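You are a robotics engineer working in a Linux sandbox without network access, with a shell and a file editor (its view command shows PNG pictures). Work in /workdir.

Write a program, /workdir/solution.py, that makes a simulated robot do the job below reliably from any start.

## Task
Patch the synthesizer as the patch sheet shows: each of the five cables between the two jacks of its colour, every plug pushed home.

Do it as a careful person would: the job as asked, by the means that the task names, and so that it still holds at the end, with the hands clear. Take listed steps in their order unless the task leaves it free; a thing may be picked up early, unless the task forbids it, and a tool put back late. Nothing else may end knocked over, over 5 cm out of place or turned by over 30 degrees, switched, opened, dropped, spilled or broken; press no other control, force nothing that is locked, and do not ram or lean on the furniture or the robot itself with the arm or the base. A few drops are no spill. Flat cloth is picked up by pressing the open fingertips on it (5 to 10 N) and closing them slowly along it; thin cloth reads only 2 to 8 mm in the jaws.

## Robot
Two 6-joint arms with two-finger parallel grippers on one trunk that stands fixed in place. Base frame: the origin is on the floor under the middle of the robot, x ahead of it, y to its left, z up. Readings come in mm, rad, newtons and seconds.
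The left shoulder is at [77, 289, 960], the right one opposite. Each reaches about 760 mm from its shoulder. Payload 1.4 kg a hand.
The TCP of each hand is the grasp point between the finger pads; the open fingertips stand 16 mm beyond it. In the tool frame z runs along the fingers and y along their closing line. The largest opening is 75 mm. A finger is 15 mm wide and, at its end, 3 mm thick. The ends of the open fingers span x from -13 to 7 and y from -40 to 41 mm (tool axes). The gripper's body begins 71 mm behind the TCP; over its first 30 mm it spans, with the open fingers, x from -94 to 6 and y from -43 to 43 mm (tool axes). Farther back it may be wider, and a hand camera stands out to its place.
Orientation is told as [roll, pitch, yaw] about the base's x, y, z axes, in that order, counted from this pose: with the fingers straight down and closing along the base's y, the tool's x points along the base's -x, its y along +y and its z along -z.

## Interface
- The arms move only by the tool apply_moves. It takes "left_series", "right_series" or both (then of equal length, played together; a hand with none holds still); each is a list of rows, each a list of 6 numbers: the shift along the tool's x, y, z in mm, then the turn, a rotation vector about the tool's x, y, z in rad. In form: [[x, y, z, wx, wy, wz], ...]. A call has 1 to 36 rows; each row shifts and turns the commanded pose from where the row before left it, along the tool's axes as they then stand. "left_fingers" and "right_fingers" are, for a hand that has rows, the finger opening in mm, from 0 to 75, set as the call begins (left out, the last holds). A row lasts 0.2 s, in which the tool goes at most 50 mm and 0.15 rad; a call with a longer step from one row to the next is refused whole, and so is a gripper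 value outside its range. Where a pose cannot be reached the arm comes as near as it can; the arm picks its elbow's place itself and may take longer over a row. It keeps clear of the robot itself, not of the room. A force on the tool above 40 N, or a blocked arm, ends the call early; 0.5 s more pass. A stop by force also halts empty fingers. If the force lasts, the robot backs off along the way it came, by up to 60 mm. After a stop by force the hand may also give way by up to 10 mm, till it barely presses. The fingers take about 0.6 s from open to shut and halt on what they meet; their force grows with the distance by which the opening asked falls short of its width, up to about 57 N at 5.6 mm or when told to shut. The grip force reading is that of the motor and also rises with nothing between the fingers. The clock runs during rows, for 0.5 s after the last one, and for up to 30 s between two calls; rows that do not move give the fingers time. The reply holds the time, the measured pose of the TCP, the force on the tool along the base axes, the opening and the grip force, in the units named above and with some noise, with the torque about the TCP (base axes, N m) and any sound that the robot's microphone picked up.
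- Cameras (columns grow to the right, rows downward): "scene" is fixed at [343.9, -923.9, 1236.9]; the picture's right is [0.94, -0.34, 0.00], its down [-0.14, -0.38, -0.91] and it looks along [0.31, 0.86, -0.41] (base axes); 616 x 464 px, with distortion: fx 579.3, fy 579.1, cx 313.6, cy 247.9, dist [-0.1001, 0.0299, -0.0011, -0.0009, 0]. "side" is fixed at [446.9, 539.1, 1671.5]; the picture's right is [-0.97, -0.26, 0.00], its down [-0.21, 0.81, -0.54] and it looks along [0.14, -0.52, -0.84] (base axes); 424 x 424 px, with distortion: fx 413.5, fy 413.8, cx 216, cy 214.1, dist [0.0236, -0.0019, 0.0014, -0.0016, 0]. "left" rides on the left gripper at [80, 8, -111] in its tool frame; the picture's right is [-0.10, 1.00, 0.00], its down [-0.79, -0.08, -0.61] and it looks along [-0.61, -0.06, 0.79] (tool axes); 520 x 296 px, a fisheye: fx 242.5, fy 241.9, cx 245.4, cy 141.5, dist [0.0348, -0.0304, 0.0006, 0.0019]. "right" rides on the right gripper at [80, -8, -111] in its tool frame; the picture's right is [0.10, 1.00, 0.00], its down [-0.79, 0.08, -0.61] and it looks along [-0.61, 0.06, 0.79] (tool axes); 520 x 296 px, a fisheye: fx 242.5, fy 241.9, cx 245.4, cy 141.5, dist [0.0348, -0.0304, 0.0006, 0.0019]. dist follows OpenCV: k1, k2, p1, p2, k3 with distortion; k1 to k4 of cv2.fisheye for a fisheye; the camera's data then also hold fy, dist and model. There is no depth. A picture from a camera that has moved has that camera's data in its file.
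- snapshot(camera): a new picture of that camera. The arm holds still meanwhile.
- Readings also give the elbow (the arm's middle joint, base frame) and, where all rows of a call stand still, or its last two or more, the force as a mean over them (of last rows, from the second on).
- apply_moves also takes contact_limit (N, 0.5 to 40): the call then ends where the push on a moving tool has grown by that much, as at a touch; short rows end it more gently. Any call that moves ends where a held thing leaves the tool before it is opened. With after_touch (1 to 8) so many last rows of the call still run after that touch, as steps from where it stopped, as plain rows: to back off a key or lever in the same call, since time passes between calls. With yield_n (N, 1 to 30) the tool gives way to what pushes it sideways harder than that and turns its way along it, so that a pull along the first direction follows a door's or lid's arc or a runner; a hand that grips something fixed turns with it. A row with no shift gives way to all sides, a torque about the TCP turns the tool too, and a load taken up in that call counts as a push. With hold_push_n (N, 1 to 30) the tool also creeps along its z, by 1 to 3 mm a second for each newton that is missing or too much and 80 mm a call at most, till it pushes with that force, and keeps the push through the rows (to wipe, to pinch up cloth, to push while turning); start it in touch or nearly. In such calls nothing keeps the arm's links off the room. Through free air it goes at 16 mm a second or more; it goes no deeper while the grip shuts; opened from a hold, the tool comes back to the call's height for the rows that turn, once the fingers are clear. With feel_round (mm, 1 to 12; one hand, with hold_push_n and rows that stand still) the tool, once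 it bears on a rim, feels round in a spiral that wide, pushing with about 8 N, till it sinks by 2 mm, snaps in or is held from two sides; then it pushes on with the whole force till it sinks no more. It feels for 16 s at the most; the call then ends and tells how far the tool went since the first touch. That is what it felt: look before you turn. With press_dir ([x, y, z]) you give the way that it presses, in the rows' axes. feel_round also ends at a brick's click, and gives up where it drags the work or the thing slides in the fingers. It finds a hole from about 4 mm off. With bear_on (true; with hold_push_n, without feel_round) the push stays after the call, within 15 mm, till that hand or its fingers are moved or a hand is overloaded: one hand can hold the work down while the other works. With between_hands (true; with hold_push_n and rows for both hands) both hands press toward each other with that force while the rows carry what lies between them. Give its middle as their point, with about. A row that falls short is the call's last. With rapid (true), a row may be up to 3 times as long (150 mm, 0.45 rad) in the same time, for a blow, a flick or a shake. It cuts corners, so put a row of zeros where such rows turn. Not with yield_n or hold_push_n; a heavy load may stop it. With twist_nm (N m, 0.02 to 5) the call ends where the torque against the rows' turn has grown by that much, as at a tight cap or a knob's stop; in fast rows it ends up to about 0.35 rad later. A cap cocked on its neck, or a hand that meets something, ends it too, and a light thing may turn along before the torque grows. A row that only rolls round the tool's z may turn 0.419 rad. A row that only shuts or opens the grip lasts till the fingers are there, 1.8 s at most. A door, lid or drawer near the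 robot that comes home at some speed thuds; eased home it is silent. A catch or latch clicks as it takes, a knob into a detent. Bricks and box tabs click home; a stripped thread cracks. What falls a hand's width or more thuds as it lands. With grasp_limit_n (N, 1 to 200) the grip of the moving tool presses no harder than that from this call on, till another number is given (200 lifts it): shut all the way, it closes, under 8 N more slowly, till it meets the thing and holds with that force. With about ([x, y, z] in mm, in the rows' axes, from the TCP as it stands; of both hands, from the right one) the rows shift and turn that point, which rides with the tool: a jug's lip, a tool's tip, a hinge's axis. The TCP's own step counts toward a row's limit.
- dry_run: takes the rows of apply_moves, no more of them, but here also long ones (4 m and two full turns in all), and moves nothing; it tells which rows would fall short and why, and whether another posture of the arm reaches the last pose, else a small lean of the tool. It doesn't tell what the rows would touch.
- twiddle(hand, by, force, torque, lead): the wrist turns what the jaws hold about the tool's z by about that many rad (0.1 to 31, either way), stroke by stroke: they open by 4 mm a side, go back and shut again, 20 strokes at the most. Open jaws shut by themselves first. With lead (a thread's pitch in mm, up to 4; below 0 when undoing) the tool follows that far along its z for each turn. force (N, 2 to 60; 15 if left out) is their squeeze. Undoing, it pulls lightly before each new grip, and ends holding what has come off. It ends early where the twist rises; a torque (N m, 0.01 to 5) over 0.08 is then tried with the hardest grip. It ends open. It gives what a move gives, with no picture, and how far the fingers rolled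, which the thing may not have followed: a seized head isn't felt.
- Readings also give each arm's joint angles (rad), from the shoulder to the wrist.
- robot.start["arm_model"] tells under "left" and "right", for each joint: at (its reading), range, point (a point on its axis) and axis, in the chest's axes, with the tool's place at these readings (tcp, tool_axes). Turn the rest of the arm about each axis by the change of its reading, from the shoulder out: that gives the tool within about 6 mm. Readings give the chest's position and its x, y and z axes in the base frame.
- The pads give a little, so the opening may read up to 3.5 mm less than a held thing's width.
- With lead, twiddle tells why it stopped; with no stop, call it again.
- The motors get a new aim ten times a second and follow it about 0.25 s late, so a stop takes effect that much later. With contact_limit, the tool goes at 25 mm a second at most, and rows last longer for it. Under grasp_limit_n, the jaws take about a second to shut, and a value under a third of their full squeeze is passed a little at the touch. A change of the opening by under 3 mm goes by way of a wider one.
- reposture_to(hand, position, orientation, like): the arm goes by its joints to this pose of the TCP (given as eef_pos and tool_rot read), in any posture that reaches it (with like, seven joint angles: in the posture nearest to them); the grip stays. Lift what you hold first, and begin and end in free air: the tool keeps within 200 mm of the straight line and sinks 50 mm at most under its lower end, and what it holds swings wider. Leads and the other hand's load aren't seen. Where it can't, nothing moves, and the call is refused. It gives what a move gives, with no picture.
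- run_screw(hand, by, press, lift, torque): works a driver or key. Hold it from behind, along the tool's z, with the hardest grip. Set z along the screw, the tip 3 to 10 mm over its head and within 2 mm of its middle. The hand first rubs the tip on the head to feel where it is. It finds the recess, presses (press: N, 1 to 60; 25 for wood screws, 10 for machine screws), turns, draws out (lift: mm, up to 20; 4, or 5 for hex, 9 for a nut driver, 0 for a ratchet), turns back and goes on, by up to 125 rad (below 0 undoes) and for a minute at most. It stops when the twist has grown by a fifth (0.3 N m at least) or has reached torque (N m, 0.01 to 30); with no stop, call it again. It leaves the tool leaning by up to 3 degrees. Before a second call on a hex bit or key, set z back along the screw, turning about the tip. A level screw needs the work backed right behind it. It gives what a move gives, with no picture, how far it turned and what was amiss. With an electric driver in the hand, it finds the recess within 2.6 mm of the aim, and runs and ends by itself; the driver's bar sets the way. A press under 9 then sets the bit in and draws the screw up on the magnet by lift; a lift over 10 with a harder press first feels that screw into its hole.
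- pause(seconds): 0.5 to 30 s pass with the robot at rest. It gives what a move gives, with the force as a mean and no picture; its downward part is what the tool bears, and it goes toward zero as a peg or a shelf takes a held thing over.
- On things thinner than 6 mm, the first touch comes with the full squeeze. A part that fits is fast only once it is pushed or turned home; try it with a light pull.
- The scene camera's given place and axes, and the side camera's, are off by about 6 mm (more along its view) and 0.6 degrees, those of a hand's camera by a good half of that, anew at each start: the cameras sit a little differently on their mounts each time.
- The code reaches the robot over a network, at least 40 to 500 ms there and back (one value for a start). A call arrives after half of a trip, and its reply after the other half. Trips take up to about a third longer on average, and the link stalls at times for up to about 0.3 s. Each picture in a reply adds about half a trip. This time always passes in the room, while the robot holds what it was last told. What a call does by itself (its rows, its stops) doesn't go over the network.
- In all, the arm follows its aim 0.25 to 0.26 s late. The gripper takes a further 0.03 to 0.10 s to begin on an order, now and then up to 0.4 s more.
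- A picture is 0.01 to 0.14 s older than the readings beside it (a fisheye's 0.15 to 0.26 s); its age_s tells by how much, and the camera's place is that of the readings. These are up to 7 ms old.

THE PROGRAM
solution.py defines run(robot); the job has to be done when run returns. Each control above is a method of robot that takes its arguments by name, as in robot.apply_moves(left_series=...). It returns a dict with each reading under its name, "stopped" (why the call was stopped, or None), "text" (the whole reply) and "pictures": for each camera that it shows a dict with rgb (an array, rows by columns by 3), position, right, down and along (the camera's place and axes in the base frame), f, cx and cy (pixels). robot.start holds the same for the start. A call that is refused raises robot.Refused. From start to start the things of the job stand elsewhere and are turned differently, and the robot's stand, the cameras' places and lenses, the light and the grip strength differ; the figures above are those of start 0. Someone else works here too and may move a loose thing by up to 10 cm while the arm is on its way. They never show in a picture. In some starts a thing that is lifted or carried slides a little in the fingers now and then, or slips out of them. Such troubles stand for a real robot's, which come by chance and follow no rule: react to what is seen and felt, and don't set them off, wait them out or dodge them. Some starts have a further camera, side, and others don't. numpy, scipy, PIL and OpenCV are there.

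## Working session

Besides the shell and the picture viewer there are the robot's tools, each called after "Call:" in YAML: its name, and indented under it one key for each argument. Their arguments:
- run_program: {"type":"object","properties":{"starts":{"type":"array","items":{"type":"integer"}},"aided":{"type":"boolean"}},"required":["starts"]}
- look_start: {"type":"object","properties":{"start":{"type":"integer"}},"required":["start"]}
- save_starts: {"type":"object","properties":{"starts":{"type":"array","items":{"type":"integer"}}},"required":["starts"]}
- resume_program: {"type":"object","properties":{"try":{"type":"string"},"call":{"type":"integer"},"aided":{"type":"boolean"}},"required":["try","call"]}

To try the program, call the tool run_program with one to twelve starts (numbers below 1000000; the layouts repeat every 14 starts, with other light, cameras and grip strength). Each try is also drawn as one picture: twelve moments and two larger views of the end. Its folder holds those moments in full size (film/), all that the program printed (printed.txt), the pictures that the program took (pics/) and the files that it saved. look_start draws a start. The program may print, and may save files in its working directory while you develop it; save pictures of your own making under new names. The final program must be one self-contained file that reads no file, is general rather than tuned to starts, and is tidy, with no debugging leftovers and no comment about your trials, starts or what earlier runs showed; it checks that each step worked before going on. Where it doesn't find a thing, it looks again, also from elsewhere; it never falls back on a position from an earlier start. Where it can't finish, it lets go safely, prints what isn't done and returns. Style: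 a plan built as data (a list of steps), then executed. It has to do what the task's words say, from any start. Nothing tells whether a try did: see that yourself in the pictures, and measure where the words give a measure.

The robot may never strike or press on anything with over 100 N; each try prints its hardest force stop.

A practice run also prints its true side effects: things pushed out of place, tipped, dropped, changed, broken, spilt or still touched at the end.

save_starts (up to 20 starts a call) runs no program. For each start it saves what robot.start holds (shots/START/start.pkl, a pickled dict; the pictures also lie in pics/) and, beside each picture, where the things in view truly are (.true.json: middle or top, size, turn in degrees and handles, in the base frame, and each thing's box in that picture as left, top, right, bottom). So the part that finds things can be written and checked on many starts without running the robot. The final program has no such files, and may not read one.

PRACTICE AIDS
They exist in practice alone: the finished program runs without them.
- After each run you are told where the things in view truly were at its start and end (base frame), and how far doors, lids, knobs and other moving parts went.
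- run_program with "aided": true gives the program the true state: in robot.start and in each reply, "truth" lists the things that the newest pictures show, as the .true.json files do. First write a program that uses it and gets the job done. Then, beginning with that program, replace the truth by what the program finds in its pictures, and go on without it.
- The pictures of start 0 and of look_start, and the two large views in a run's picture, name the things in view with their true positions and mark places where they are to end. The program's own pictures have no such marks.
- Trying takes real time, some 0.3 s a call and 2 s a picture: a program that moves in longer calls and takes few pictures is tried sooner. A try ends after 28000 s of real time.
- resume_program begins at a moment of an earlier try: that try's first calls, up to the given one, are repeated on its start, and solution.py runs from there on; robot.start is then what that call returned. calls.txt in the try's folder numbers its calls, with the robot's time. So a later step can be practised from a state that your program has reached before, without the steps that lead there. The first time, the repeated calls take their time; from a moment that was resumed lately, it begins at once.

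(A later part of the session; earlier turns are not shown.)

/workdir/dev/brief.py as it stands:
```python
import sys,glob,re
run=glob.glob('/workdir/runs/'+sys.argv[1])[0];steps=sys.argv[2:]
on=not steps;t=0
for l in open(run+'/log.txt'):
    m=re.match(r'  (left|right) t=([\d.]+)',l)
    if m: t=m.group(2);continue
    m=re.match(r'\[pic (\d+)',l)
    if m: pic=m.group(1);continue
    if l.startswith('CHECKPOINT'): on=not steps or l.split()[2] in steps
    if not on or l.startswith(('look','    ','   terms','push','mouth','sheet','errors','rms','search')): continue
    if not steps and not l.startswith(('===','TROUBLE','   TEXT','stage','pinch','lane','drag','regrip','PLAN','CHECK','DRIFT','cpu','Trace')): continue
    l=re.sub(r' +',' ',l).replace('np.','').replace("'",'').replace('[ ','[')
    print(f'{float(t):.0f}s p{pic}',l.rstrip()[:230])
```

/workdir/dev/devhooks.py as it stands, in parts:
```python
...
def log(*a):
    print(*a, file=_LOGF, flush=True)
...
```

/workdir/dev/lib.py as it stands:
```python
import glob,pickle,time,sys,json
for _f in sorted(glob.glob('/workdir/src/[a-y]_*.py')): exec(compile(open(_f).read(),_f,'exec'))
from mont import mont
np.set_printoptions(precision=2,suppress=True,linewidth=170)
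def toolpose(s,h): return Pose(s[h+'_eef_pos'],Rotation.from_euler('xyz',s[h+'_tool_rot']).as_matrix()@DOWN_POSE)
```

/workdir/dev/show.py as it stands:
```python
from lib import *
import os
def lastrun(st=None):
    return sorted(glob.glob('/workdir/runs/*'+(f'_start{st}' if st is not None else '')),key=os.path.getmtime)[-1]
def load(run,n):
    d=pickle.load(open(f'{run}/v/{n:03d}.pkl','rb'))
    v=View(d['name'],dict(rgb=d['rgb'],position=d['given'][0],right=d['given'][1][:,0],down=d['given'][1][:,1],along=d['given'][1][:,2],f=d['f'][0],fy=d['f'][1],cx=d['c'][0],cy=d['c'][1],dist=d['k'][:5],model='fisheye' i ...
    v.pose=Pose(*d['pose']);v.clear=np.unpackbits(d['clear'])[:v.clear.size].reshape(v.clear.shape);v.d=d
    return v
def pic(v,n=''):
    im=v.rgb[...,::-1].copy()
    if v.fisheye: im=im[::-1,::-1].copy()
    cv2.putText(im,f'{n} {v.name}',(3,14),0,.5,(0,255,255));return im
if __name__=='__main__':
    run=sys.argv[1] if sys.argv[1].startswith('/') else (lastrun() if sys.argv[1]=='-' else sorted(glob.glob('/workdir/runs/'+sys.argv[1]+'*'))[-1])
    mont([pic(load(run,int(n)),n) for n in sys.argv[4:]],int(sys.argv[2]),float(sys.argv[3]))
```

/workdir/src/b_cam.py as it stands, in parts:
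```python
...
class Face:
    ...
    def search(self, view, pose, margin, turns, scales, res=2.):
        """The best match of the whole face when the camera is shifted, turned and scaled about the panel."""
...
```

View /workdir/runs/015_start0/film.png

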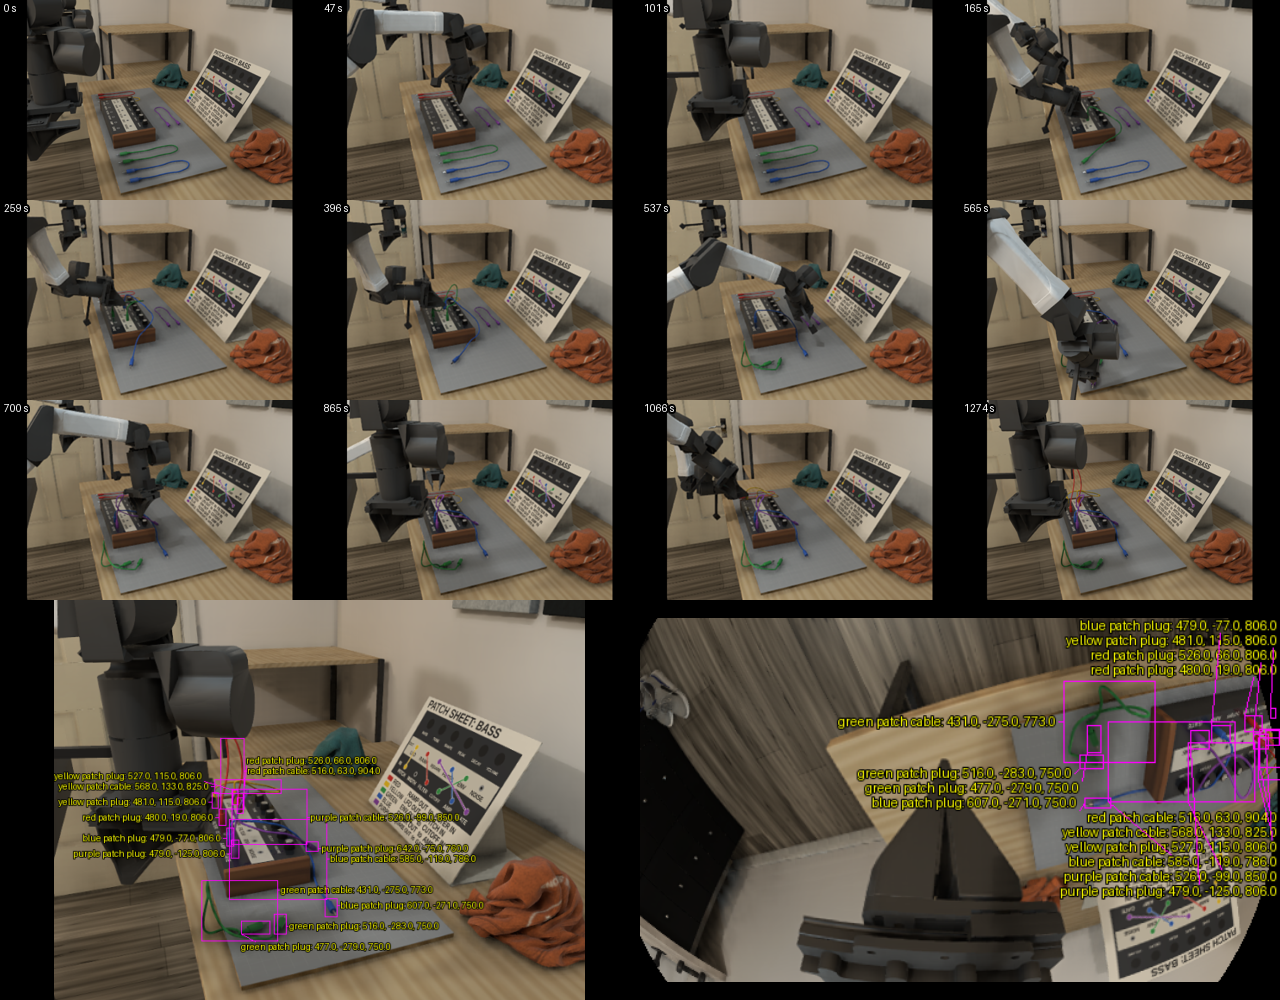

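```bash
cd /workdir/dev; sed -i "s/    if not on or /    if 'fall short' in l or 'heard: snap' in l and not steps: continue\n    if not on or /; s/,'PLAN','CHECK','DRIFT'/,'DRIFT'/" brief.py; sed -i "s/    print(f'{float/    l=l.replace('========= a ','== ').replace(' plug into ',' ').replace(' jack ','')\n    print(f'{float/" brief.py; for s in 2 6 10 11; do echo "#### $s"; python3 brief.py 015_start$s | cut -c1-110; done
```

```text
#### 2
98s p20 == green OUT5
156s p29 == green IN4
217s p38 == blue OUT4
346s p59 regrip [-0.6 -0.8 -1.9]
346s p59 TROUBLE the plug has slipped
361s p59 == blue OUT4
389s p63 TROUBLE the plugs body is not in the jaws (they read 0.0 mm)
395s p63 == blue IN5
413s p67  TEXT [stopped in row 7 (right hand): the force on the tool passed its limit at 58 N (the readings ar
417s p67 TROUBLE the right arm was stopped: stopped in row 7 (right hand): the force on the tool passed its li
417s p67 stage cost 8.4 at [-55. -370. -45.5] heading 60
417s p67  TEXT [heard: pop, pop]
447s p71 == blue IN5
450s p72 DRIFT (float64(21.648898379603356), float64(1.2653230765231456)) 44
520s p83 == purple IN6
575s p89 stage cost 8.3 at [-35. -370. -45.5] heading 60
638s p99 DRIFT (float64(5.5912758895577594), float64(1.6653213856485536)) 27
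685s p105 == purple OUT3
764s p115 == yellow OUT1
822s p123 regrip [-0.4 -0. 0.7]
834s p124 == yellow IN1
899s p133 regrip [-0. -0. 0.7]
1036s p139 TROUBLE the plug does not go home
1040s p139 == yellow IN1
1156s p145 TROUBLE the plug does not go home
1159s p145 == red OUT2
1228s p155 regrip [-0.2 -0.4 -0.1]
1255s p157 == red IN3
1329s p166 cpu 184.401056606
#### 6
99s p20 == green OUT5
150s p28 regrip [1.3 0. 0.8]
202s p31 == green IN4
320s p44 == blue OUT4
355s p49 TROUBLE the plug sits too badly in the hand to reach its jack
368s p49 stage cost 8.1 at [-55. -250. -45.5] heading -0
391s p53 == blue OUT4
410s p56 TROUBLE the plugs body is not in the jaws (they read 0.0 mm)
413s p56 == blue IN5
475s p66 == purple IN6
528s p72 stage cost 7.4 at [-55. -290. -45.5] heading 30
641s p90 TROUBLE the plug sits too badly in the hand to reach its jack
654s p90 stage cost 7.0 at [-55. -290. -45.5] heading 30
677s p94 == purple IN6
748s p104 == purple OUT3
776s p107 TROUBLE the plugs body is not in the jaws (they read 0.0 mm)
779s p107 == purple OUT3
906s p123 == yellow OUT1
938s p128 DRIFT (float64(5.197290122616413), float64(3.0223865853147465)) 25
964s p131 regrip [-0.2 -1.1 -0.7]
1067s p136 TROUBLE the plug does not go home
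1071s p136 == yellow OUT1
1098s p139 DRIFT (float64(2.6630768187481326), float64(5.054495409517926)) 26
1174s p142 TROUBLE the plug does not go home
1178s p142 == yellow IN1
1208s p145 TROUBLE the plugs body is not in the jaws (they read 0.0 mm)
1212s p145 == yellow IN1
1237s p148 TROUBLE the plugs body is not in the jaws (they read 0.0 mm)
1240s p148 == red OUT2
1302s p157 regrip [0.7 -1.4 0.1]
1320s p159 == red IN3
1412s p171 cpu 180.812830342
#### 10
118s p20 pinch left at [194. 101.3 -51.5] tilt 48 yaw -34 cost 2.7 room 7
118s p20 == yellow OUT1
196s p29 == yellow IN1
275s p38 == red OUT2
357s p47 == red IN3
436s p56 == purple OUT3
482s p60 pinch left at [193. 103.3 -51.5] tilt 48 yaw -34 cost 2.6 room 8
482s p60 lane cost 8.3 at [-55. 270. -45.5] heading 30 yaw -57
505s p62 TROUBLE the fingertips missed the cable
516s p62 == purple OUT3
570s p69 pinch left at [157.7 128.4 -51.5] tilt 36 yaw -25 cost 2.3 room 12
570s p69 lane cost 8.1 at [-55. 270. -45.5] heading 30 yaw -57
592s p71 TROUBLE the fingertips missed the cable
604s p71 == purple IN6
660s p78 pinch left at [177. 122.5 -51.5] tilt 40 yaw -32 cost 1.8 room 21
660s p78 lane cost 7.5 at [-35. 250. -45.5] heading 30 yaw -57
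774s p93 regrip [-0.3 0.1 -1.3]
792s p94 == green OUT5
896s p105 regrip [0.1 0.2 0.2]
937s p109 == green IN4
1015s p117 regrip [0.7 -0.8 1.1]
1042s p118 == blue OUT4
1125s p127 regrip [0.1 1.1 1.3]
1125s p127 TROUBLE the plug has slipped
1142s p127 == blue OUT4
1176s p131 TROUBLE the plugs body is not in the jaws (they read 0.0 mm)
1185s p131 == blue IN5
1200s p134 TROUBLE the plug is no longer where it was seen
1208s p134 == blue IN5
1253s p138 TROUBLE the plugs body is not in the jaws (they read 2.0 mm)
1261s p138 cpu 175.019432551
#### 11
115s p20 == green OUT5
176s p29 regrip [0.2 -0.7 0.9]
191s p30 == green IN4
267s p40 == blue OUT4
383s p54 regrip [1. -0.1 0.7]
415s p57 == blue IN5
497s p67  TEXT [the right forearm leant on something, up to 4 N]
520s p69 == purple IN6
583s p75 stage cost 8.4 at [-55. -370. -45.5] heading 60
704s p91 == purple OUT3
721s p93 TROUBLE no hand gets at the purple plug
725s p93 == purple OUT3
735s p95 TROUBLE no hand gets at the purple plug
740s p95 == yellow OUT1
806s p103 regrip [-0.4 1.2 -0.4]
821s p104 == yellow IN1
858s p108 stage cost 7.6 at [-55. 330. -45.5] heading -105
895s p112 TROUBLE the plugs body is not in the jaws (they read 0.0 mm)
900s p112 == yellow IN1
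972s p122 == red OUT2
1049s p132 regrip [-1. 0.1 1.6]
1064s p133 == red IN3
1203s p149 regrip [-0.8 0.5 -0.6]
1230s p150 cpu 163.352278958
```

```bash
cd /workdir/dev; python3 brief.py 015_start0 2 | cut -c1-150
```

```text
227s p38 CHECKPOINT 181 2
227s p38 == blue OUT4
238s p40 LYING blue [[-49.7 -355.8 -44.9] head -1 rise 0 ev 1.8, [-49.7 -312.2 -45. ] head -1 rise 0 ev 1.8] TRUE [[-51. -313. -45.5] head -0 rise 0, 
238s p40 grasp right lean 75 roll 0 skew 0 bite 6.0 direct True cost 3.0 room 34.7 open 28.0
238s p40 grasp right lean 75 roll 0 skew 0 bite 6.0 direct True cost 3.0 room 35.0 open 28.0
243s p41 refit by [-1.7 1.1 0.3] turn 2 evidence 0.93 [1. 1. 0. 1.]
247s p41 set down off by [1.4 0.3 -2. 0.1 -0.4 -0.3]
250s p42  INHAND tip [31. -1.9 17.4] model [30. 0. 19.2] lean 78.6 ERR [-0.6 -1.9 1.9]
250s p42 brushing route 8
263s p43 hold [26.3 -0.7 16.6] was [30. 0. 19.2] lean 80.6 side 0.1 [True_] from [8.1 199.8 126.8]
263s p43  INHAND tip [33.1 -2.5 18.1] model [26.3 -0.7 16.6] lean 79.4 ERR [-0.2 -1.8 -7. ]
267s p44 hold [34.9 -2.1 17.8] was [26.3 -0.7 16.6] lean 82.5 side 0.9 [False_, True_] from [-196.1 181.7 125.2]
267s p44  INHAND tip [33.1 -2.5 18.1] model [34.9 -2.1 17.8] lean 79.4 ERR [0.8 -0.5 1.7]
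270s p45 hold [34.1 -2.8 17.7] was [34.9 -2.1 17.8] lean 81.5 side 0.9 [True_, False_] from [-87.3 178.7 161.7]
270s p45 brushing route 0
284s p46 hold [34.9 -2.9 18.6] was [34.9 -2.1 17.8] lean 78.8 side 0.9 [True_, True_] from [-251.9 76.6 123.3]
284s p46  INHAND tip [34.1 -2.5 18.3] model [34.9 -2.9 18.6] lean 79.4 ERR [-0. 0.3 0.8]
291s p47 hold [34.4 -2.7 18.1] was [34.9 -2.9 18.6] lean 79.6 side 1.0 [True_, False_] from [-251.9 76.5 123.4]
295s p47 enter tip [2.2 4.2 -4.2] [-2.4 -0.4 8. ]
295s p48 hold [35. -2. 19.4] was [34.9 -2.9 18.6] lean 77.8 side 0.7 [False_] from [-251.9 76.3 123.5]
295s p48 seen depth 4.208680921745554
303s p48 regrip [0.9 1. 0.8]
324s p49 gap (OUT, 3) 0.3 evidence 0.00 of 1
335s p50 gap (OUT, 3) 6.4 evidence -0.33 of 2
341s p51 gap (OUT, 3) 2.4 evidence -1.33 of 3
347s p52 TROUBLE the plug does not stand in its jack
352s p52 == blue OUT4
369s p55 LYING blue [[-32.3 -273. -45.7] head 52 rise -1 ev 2.0, [9.3 -17.4 9.7] head -13 rise 20 ev 1.9] TRUE [[7.8 -17.5 9.1] head -15 rise 17, [-33
369s p55 grasp right lean 80 roll 0 skew -24 bite 5.6 direct True cost 5.9 room 6.1 open 28.0
369s p55 grasp right lean 80 roll 15 skew 0 bite 6.0 direct True cost 3.6 room 12.4 open 28.0
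376s p55 brushing route 8
382s p56 refit by [1. 0.4 0.9] turn -4 evidence 0.77 [0.7 0.9 0. 1. ]
386s p56 set down off by [-1.2 0.5 2.3 0.1 0.1 0.3]
389s p57  INHAND tip [33.1 -1.7 14.3] model [30.3 0. 16.1] lean 93.2 ERR [-3.5 -1.2 0.6]
389s p57 brushing route 8
401s p58 hold [35.3 -0.2 13.5] was [30.3 0. 16.1] lean 94.3 side 0.4 [True_] from [7.1 199. 126.9]
401s p58  INHAND tip [34.5 0.3 14.7] model [35.3 -0.2 13.5] lean 93.1 ERR [1.3 0.5 0.7]
404s p59 hold [34.8 0.9 13.2] was [35.3 -0.2 13.5] lean 95.3 side 1.2 [True_, True_] from [-188.3 156.8 124.4]
404s p59  INHAND tip [34.5 0.3 14.7] model [34.8 0.9 13.2] lean 93.1 ERR [1.5 -0.6 0.1]
404s p59 TROUBLE the plug sits too badly in the hand to reach its jack
409s p59 stage cost 8.1 at [-35. -250. -45.5] heading -0
409s p59 brushing route 8
409s p59  TEXT [heard: pop, pop]
425s p62 set down off by [-1. -1.2 3.3 -0.6 0.1 -0.3]
```

```bash
cd /workdir/dev; python3 show.py 015_start0 3 1.2 43 44 46 48 49 58
```

```text
(no output)
```

View /workdir/dev/m.png

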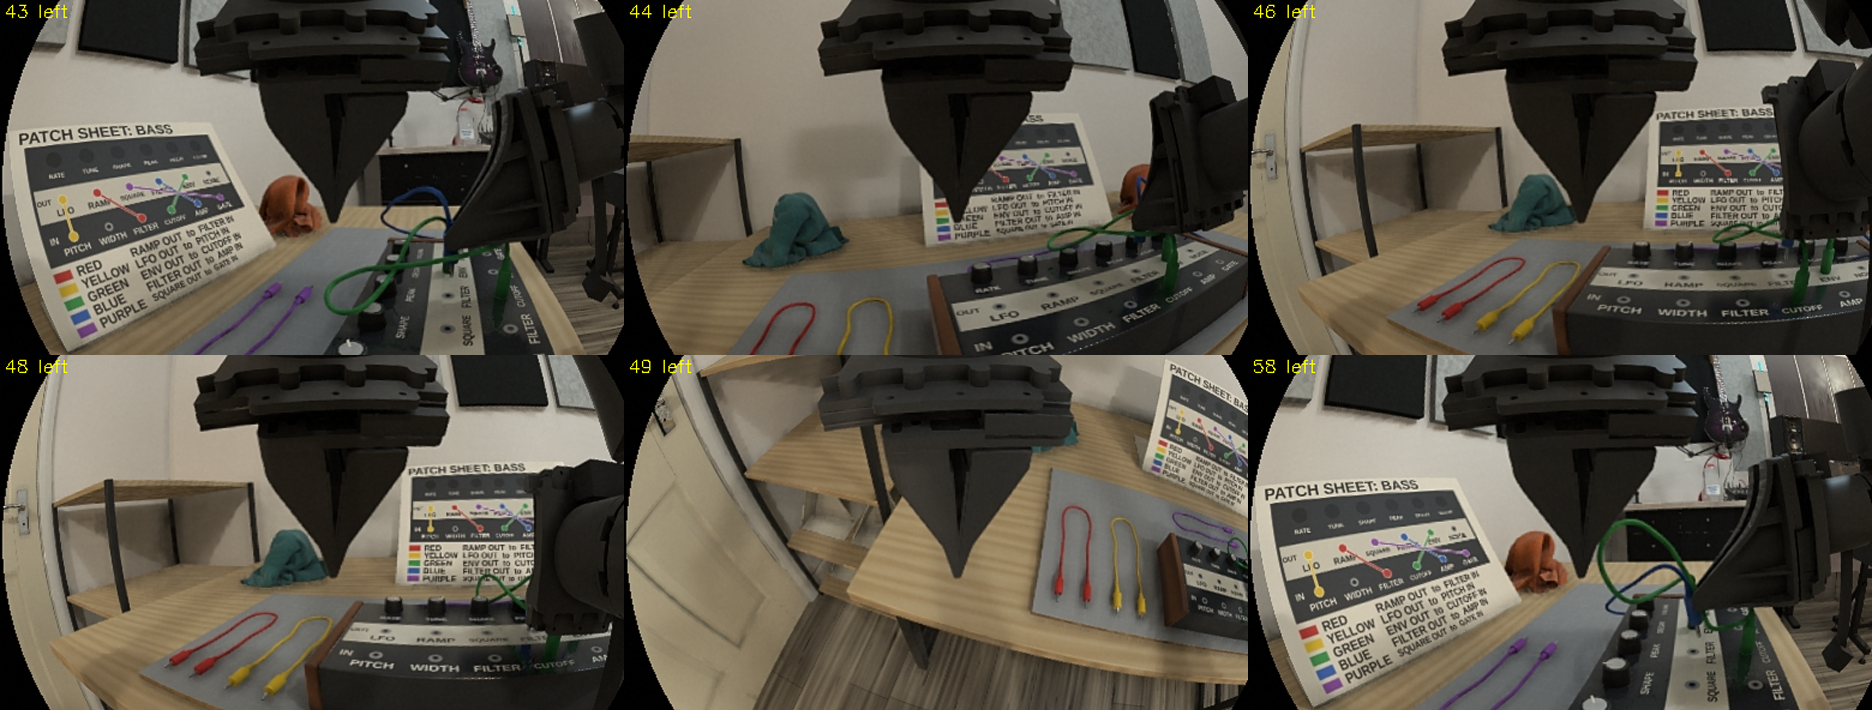

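```bash
cd /workdir/dev; cat > ctx.py <<'E'
import sys,glob,re
pat,n=sys.argv[1],int(sys.argv[2])
for r in sys.argv[3:]:
    run=glob.glob('/workdir/runs/'+r)[0];buf=[];pic=0
    for l in open(run+'/log.txt'):
        m=re.match(r'\[pic (\d+)',l)
        if m: pic=m.group(1);continue
        if l.startswith(('  left','  right','look','    ','   terms','brush','CHECK')) or 'fall short' in l: continue
        l=re.sub(r' +',' ',l).replace('np.','').replace("'",'').replace('[ ','[').rstrip()
        buf.append(f'p{pic} '+l[:260])
        if re.search(pat,l): print('##',r);print('\n'.join(buf[-n:]))
E
python3 ctx.py "not in the jaws" 6 015_start2 015_start6 015_start11 015_start101 | grep -v "TROUBLE\|====="
```

```text
## 015_start2
p62 LYING blue [[-29.3 -271. -44.6] head 54 rise 1 ev 1.7, [14.1 -21. 20.5] head -38 rise 42 ev 1.4] TRUE [[13.3 -19.6 18.9] head -25 rise 45, [-29.8 -273.4 -45.5] head 53 rise 0]
p62 grasp right lean 80 roll 10 skew 0 bite 5.6 direct True cost 4.9 room 3.7 open 28.0
p62 grasp right lean 55 roll 15 skew 0 bite 6.0 direct True cost 1.4 room 41.9 open 28.0
p63 refit by [1.4 -1.6 1.8] turn -2 evidence 0.76 [0.9 1. 0.1 1. ]
p63 set down off by [-0.9 -0.3 -0.7 0.1 0.3 0.5]
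## 015_start6
p55 LYING blue [[-58.2 -253.7 -40.6] head 17 rise 17 ev 1.9, [-33.1 -361.5 -43.3] head 27 rise 3 ev 1.8] TRUE [[-57.6 -254.4 -42.9] head 17 rise 16, [-32.6 -364.6 -45.5] head 25 rise 0]
p55 grasp right lean 65 roll 10 skew 0 bite 6.0 direct True cost 2.1 room 17.4 open 28.0
p55 grasp right lean 70 roll -15 skew 0 bite 6.0 direct True cost 2.7 room 24.7 open 28.0
p56 refit by [-0.8 0. 1.6] turn -1 evidence 0.96 [1. 1. 0. 1.]
p56 set down off by [1.1 -1.8 1.5 -0.2 -0.2 0.3]
## 015_start6
p106 LYING purple [[-54.2 -324.3 -43.4] head 55 rise -8 ev 1.8] TRUE [[-57. -329.6 -43.8] head -130 rise -10, [-46.1 -120.2 12.5] head -0 rise 89]
p106 grasp right lean 75 roll 0 skew 0 bite 6.0 direct True cost 2.1 room 20.5 open 28.0
p107 refit by [-1.4 -0.4 0.9] turn -0 evidence 0.95 [1. 1. 0. 1.]
p107 set down off by [2.9 -0.2 5.5 -0.5 0.2 1.6]
## 015_start6
p144 LYING yellow [[-55.8 201.7 -37.7] head -27 rise 30 ev 1.7] TRUE [[-0.9 120.1 12.5] head 22 rise 89, [-57.8 204.7 -38.6] head 20 rise 27]
p144 grasp left lean 70 roll -45 skew 0 bite 6.0 direct True cost 2.1 room 21.9 open 28.0
p145 refit by [0.5 5.1 1.8] turn 16 evidence 0.83 [1. 1. 0. 1.]
p145 set down off by [1.7 0.5 -0.8 -0. -0.2 -0.3]
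## 015_start6
p147 LYING yellow [[-55.7 200.9 -36.5] head -24 rise 29 ev 1.8] TRUE [[-0.9 120.1 12.5] head 22 rise 89, [-57.8 202.7 -38.6] head 20 rise 28]
p147 grasp left lean 65 roll -45 skew 0 bite 6.0 direct True cost 1.9 room 17.8 open 28.0
p148 refit by [1.6 4.8 1.7] turn 11 evidence 0.84 [1. 1. 0. 1.]
p148 set down off by [1.6 0.9 -0.6 0. 0. -0.2]
## 015_start11
p108 set down off by [-1. 1. 4.3 0.1 -0.1 -0.2]
p111 LYING yellow [[-58.9 331.5 -42.4] head -47 rise 13 ev 1.4] TRUE [[-60.1 333.3 -43.1] head -62 rise 13, [0. 120. 13.5] head 0 rise 89]
p111 grasp left lean 70 roll -15 skew -24 bite 6.0 direct True cost 3.7 room 37.8 open 28.0
p112 refit by [-2.3 3.8 0.1] turn 1 evidence 0.77 [1. 1. 0. 0.8]
p112 set down off by [-0.2 0.6 1.3 0.1 -0.5 -0.1]
## 015_start101
p124 grasp right lean 120 roll -30 skew 0 bite 1.6 direct False cost 14.7 room 4.2 open 28.0
p124 grasp right lean 140 roll -30 skew -24 bite 1.5 direct False cost 19.0 room 0.0 open 28.0
p126 trace 25 (float64(161.222514855273), array([159.4, 85.2, -49.5]))
p127 refit by [2.1 0.7 -0.2] turn 1 evidence 0.66 [1. 0.9 0. 0.9]
p127 set down off by [-0.1 -1.2 1.4 -0.2 -0. -0. ]
## 015_start101
p133 grasp right lean 120 roll -30 skew 0 bite 2.1 direct False cost 14.1 room 5.1 open 28.0
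p133 grasp right lean 140 roll -30 skew -24 bite 2.1 direct False cost 18.6 room 0.0 open 28.0
p135 trace 54 (float64(183.0961685803624), array([180.8, 106.9, -49.5]))
p136 refit by [2.7 -1.2 -0.9] turn 0 evidence 0.65 [1. 0.9 0. 1. ]
p136 set down off by [0.9 -0.8 0.6 -0.1 -0.2 -0.1]
```

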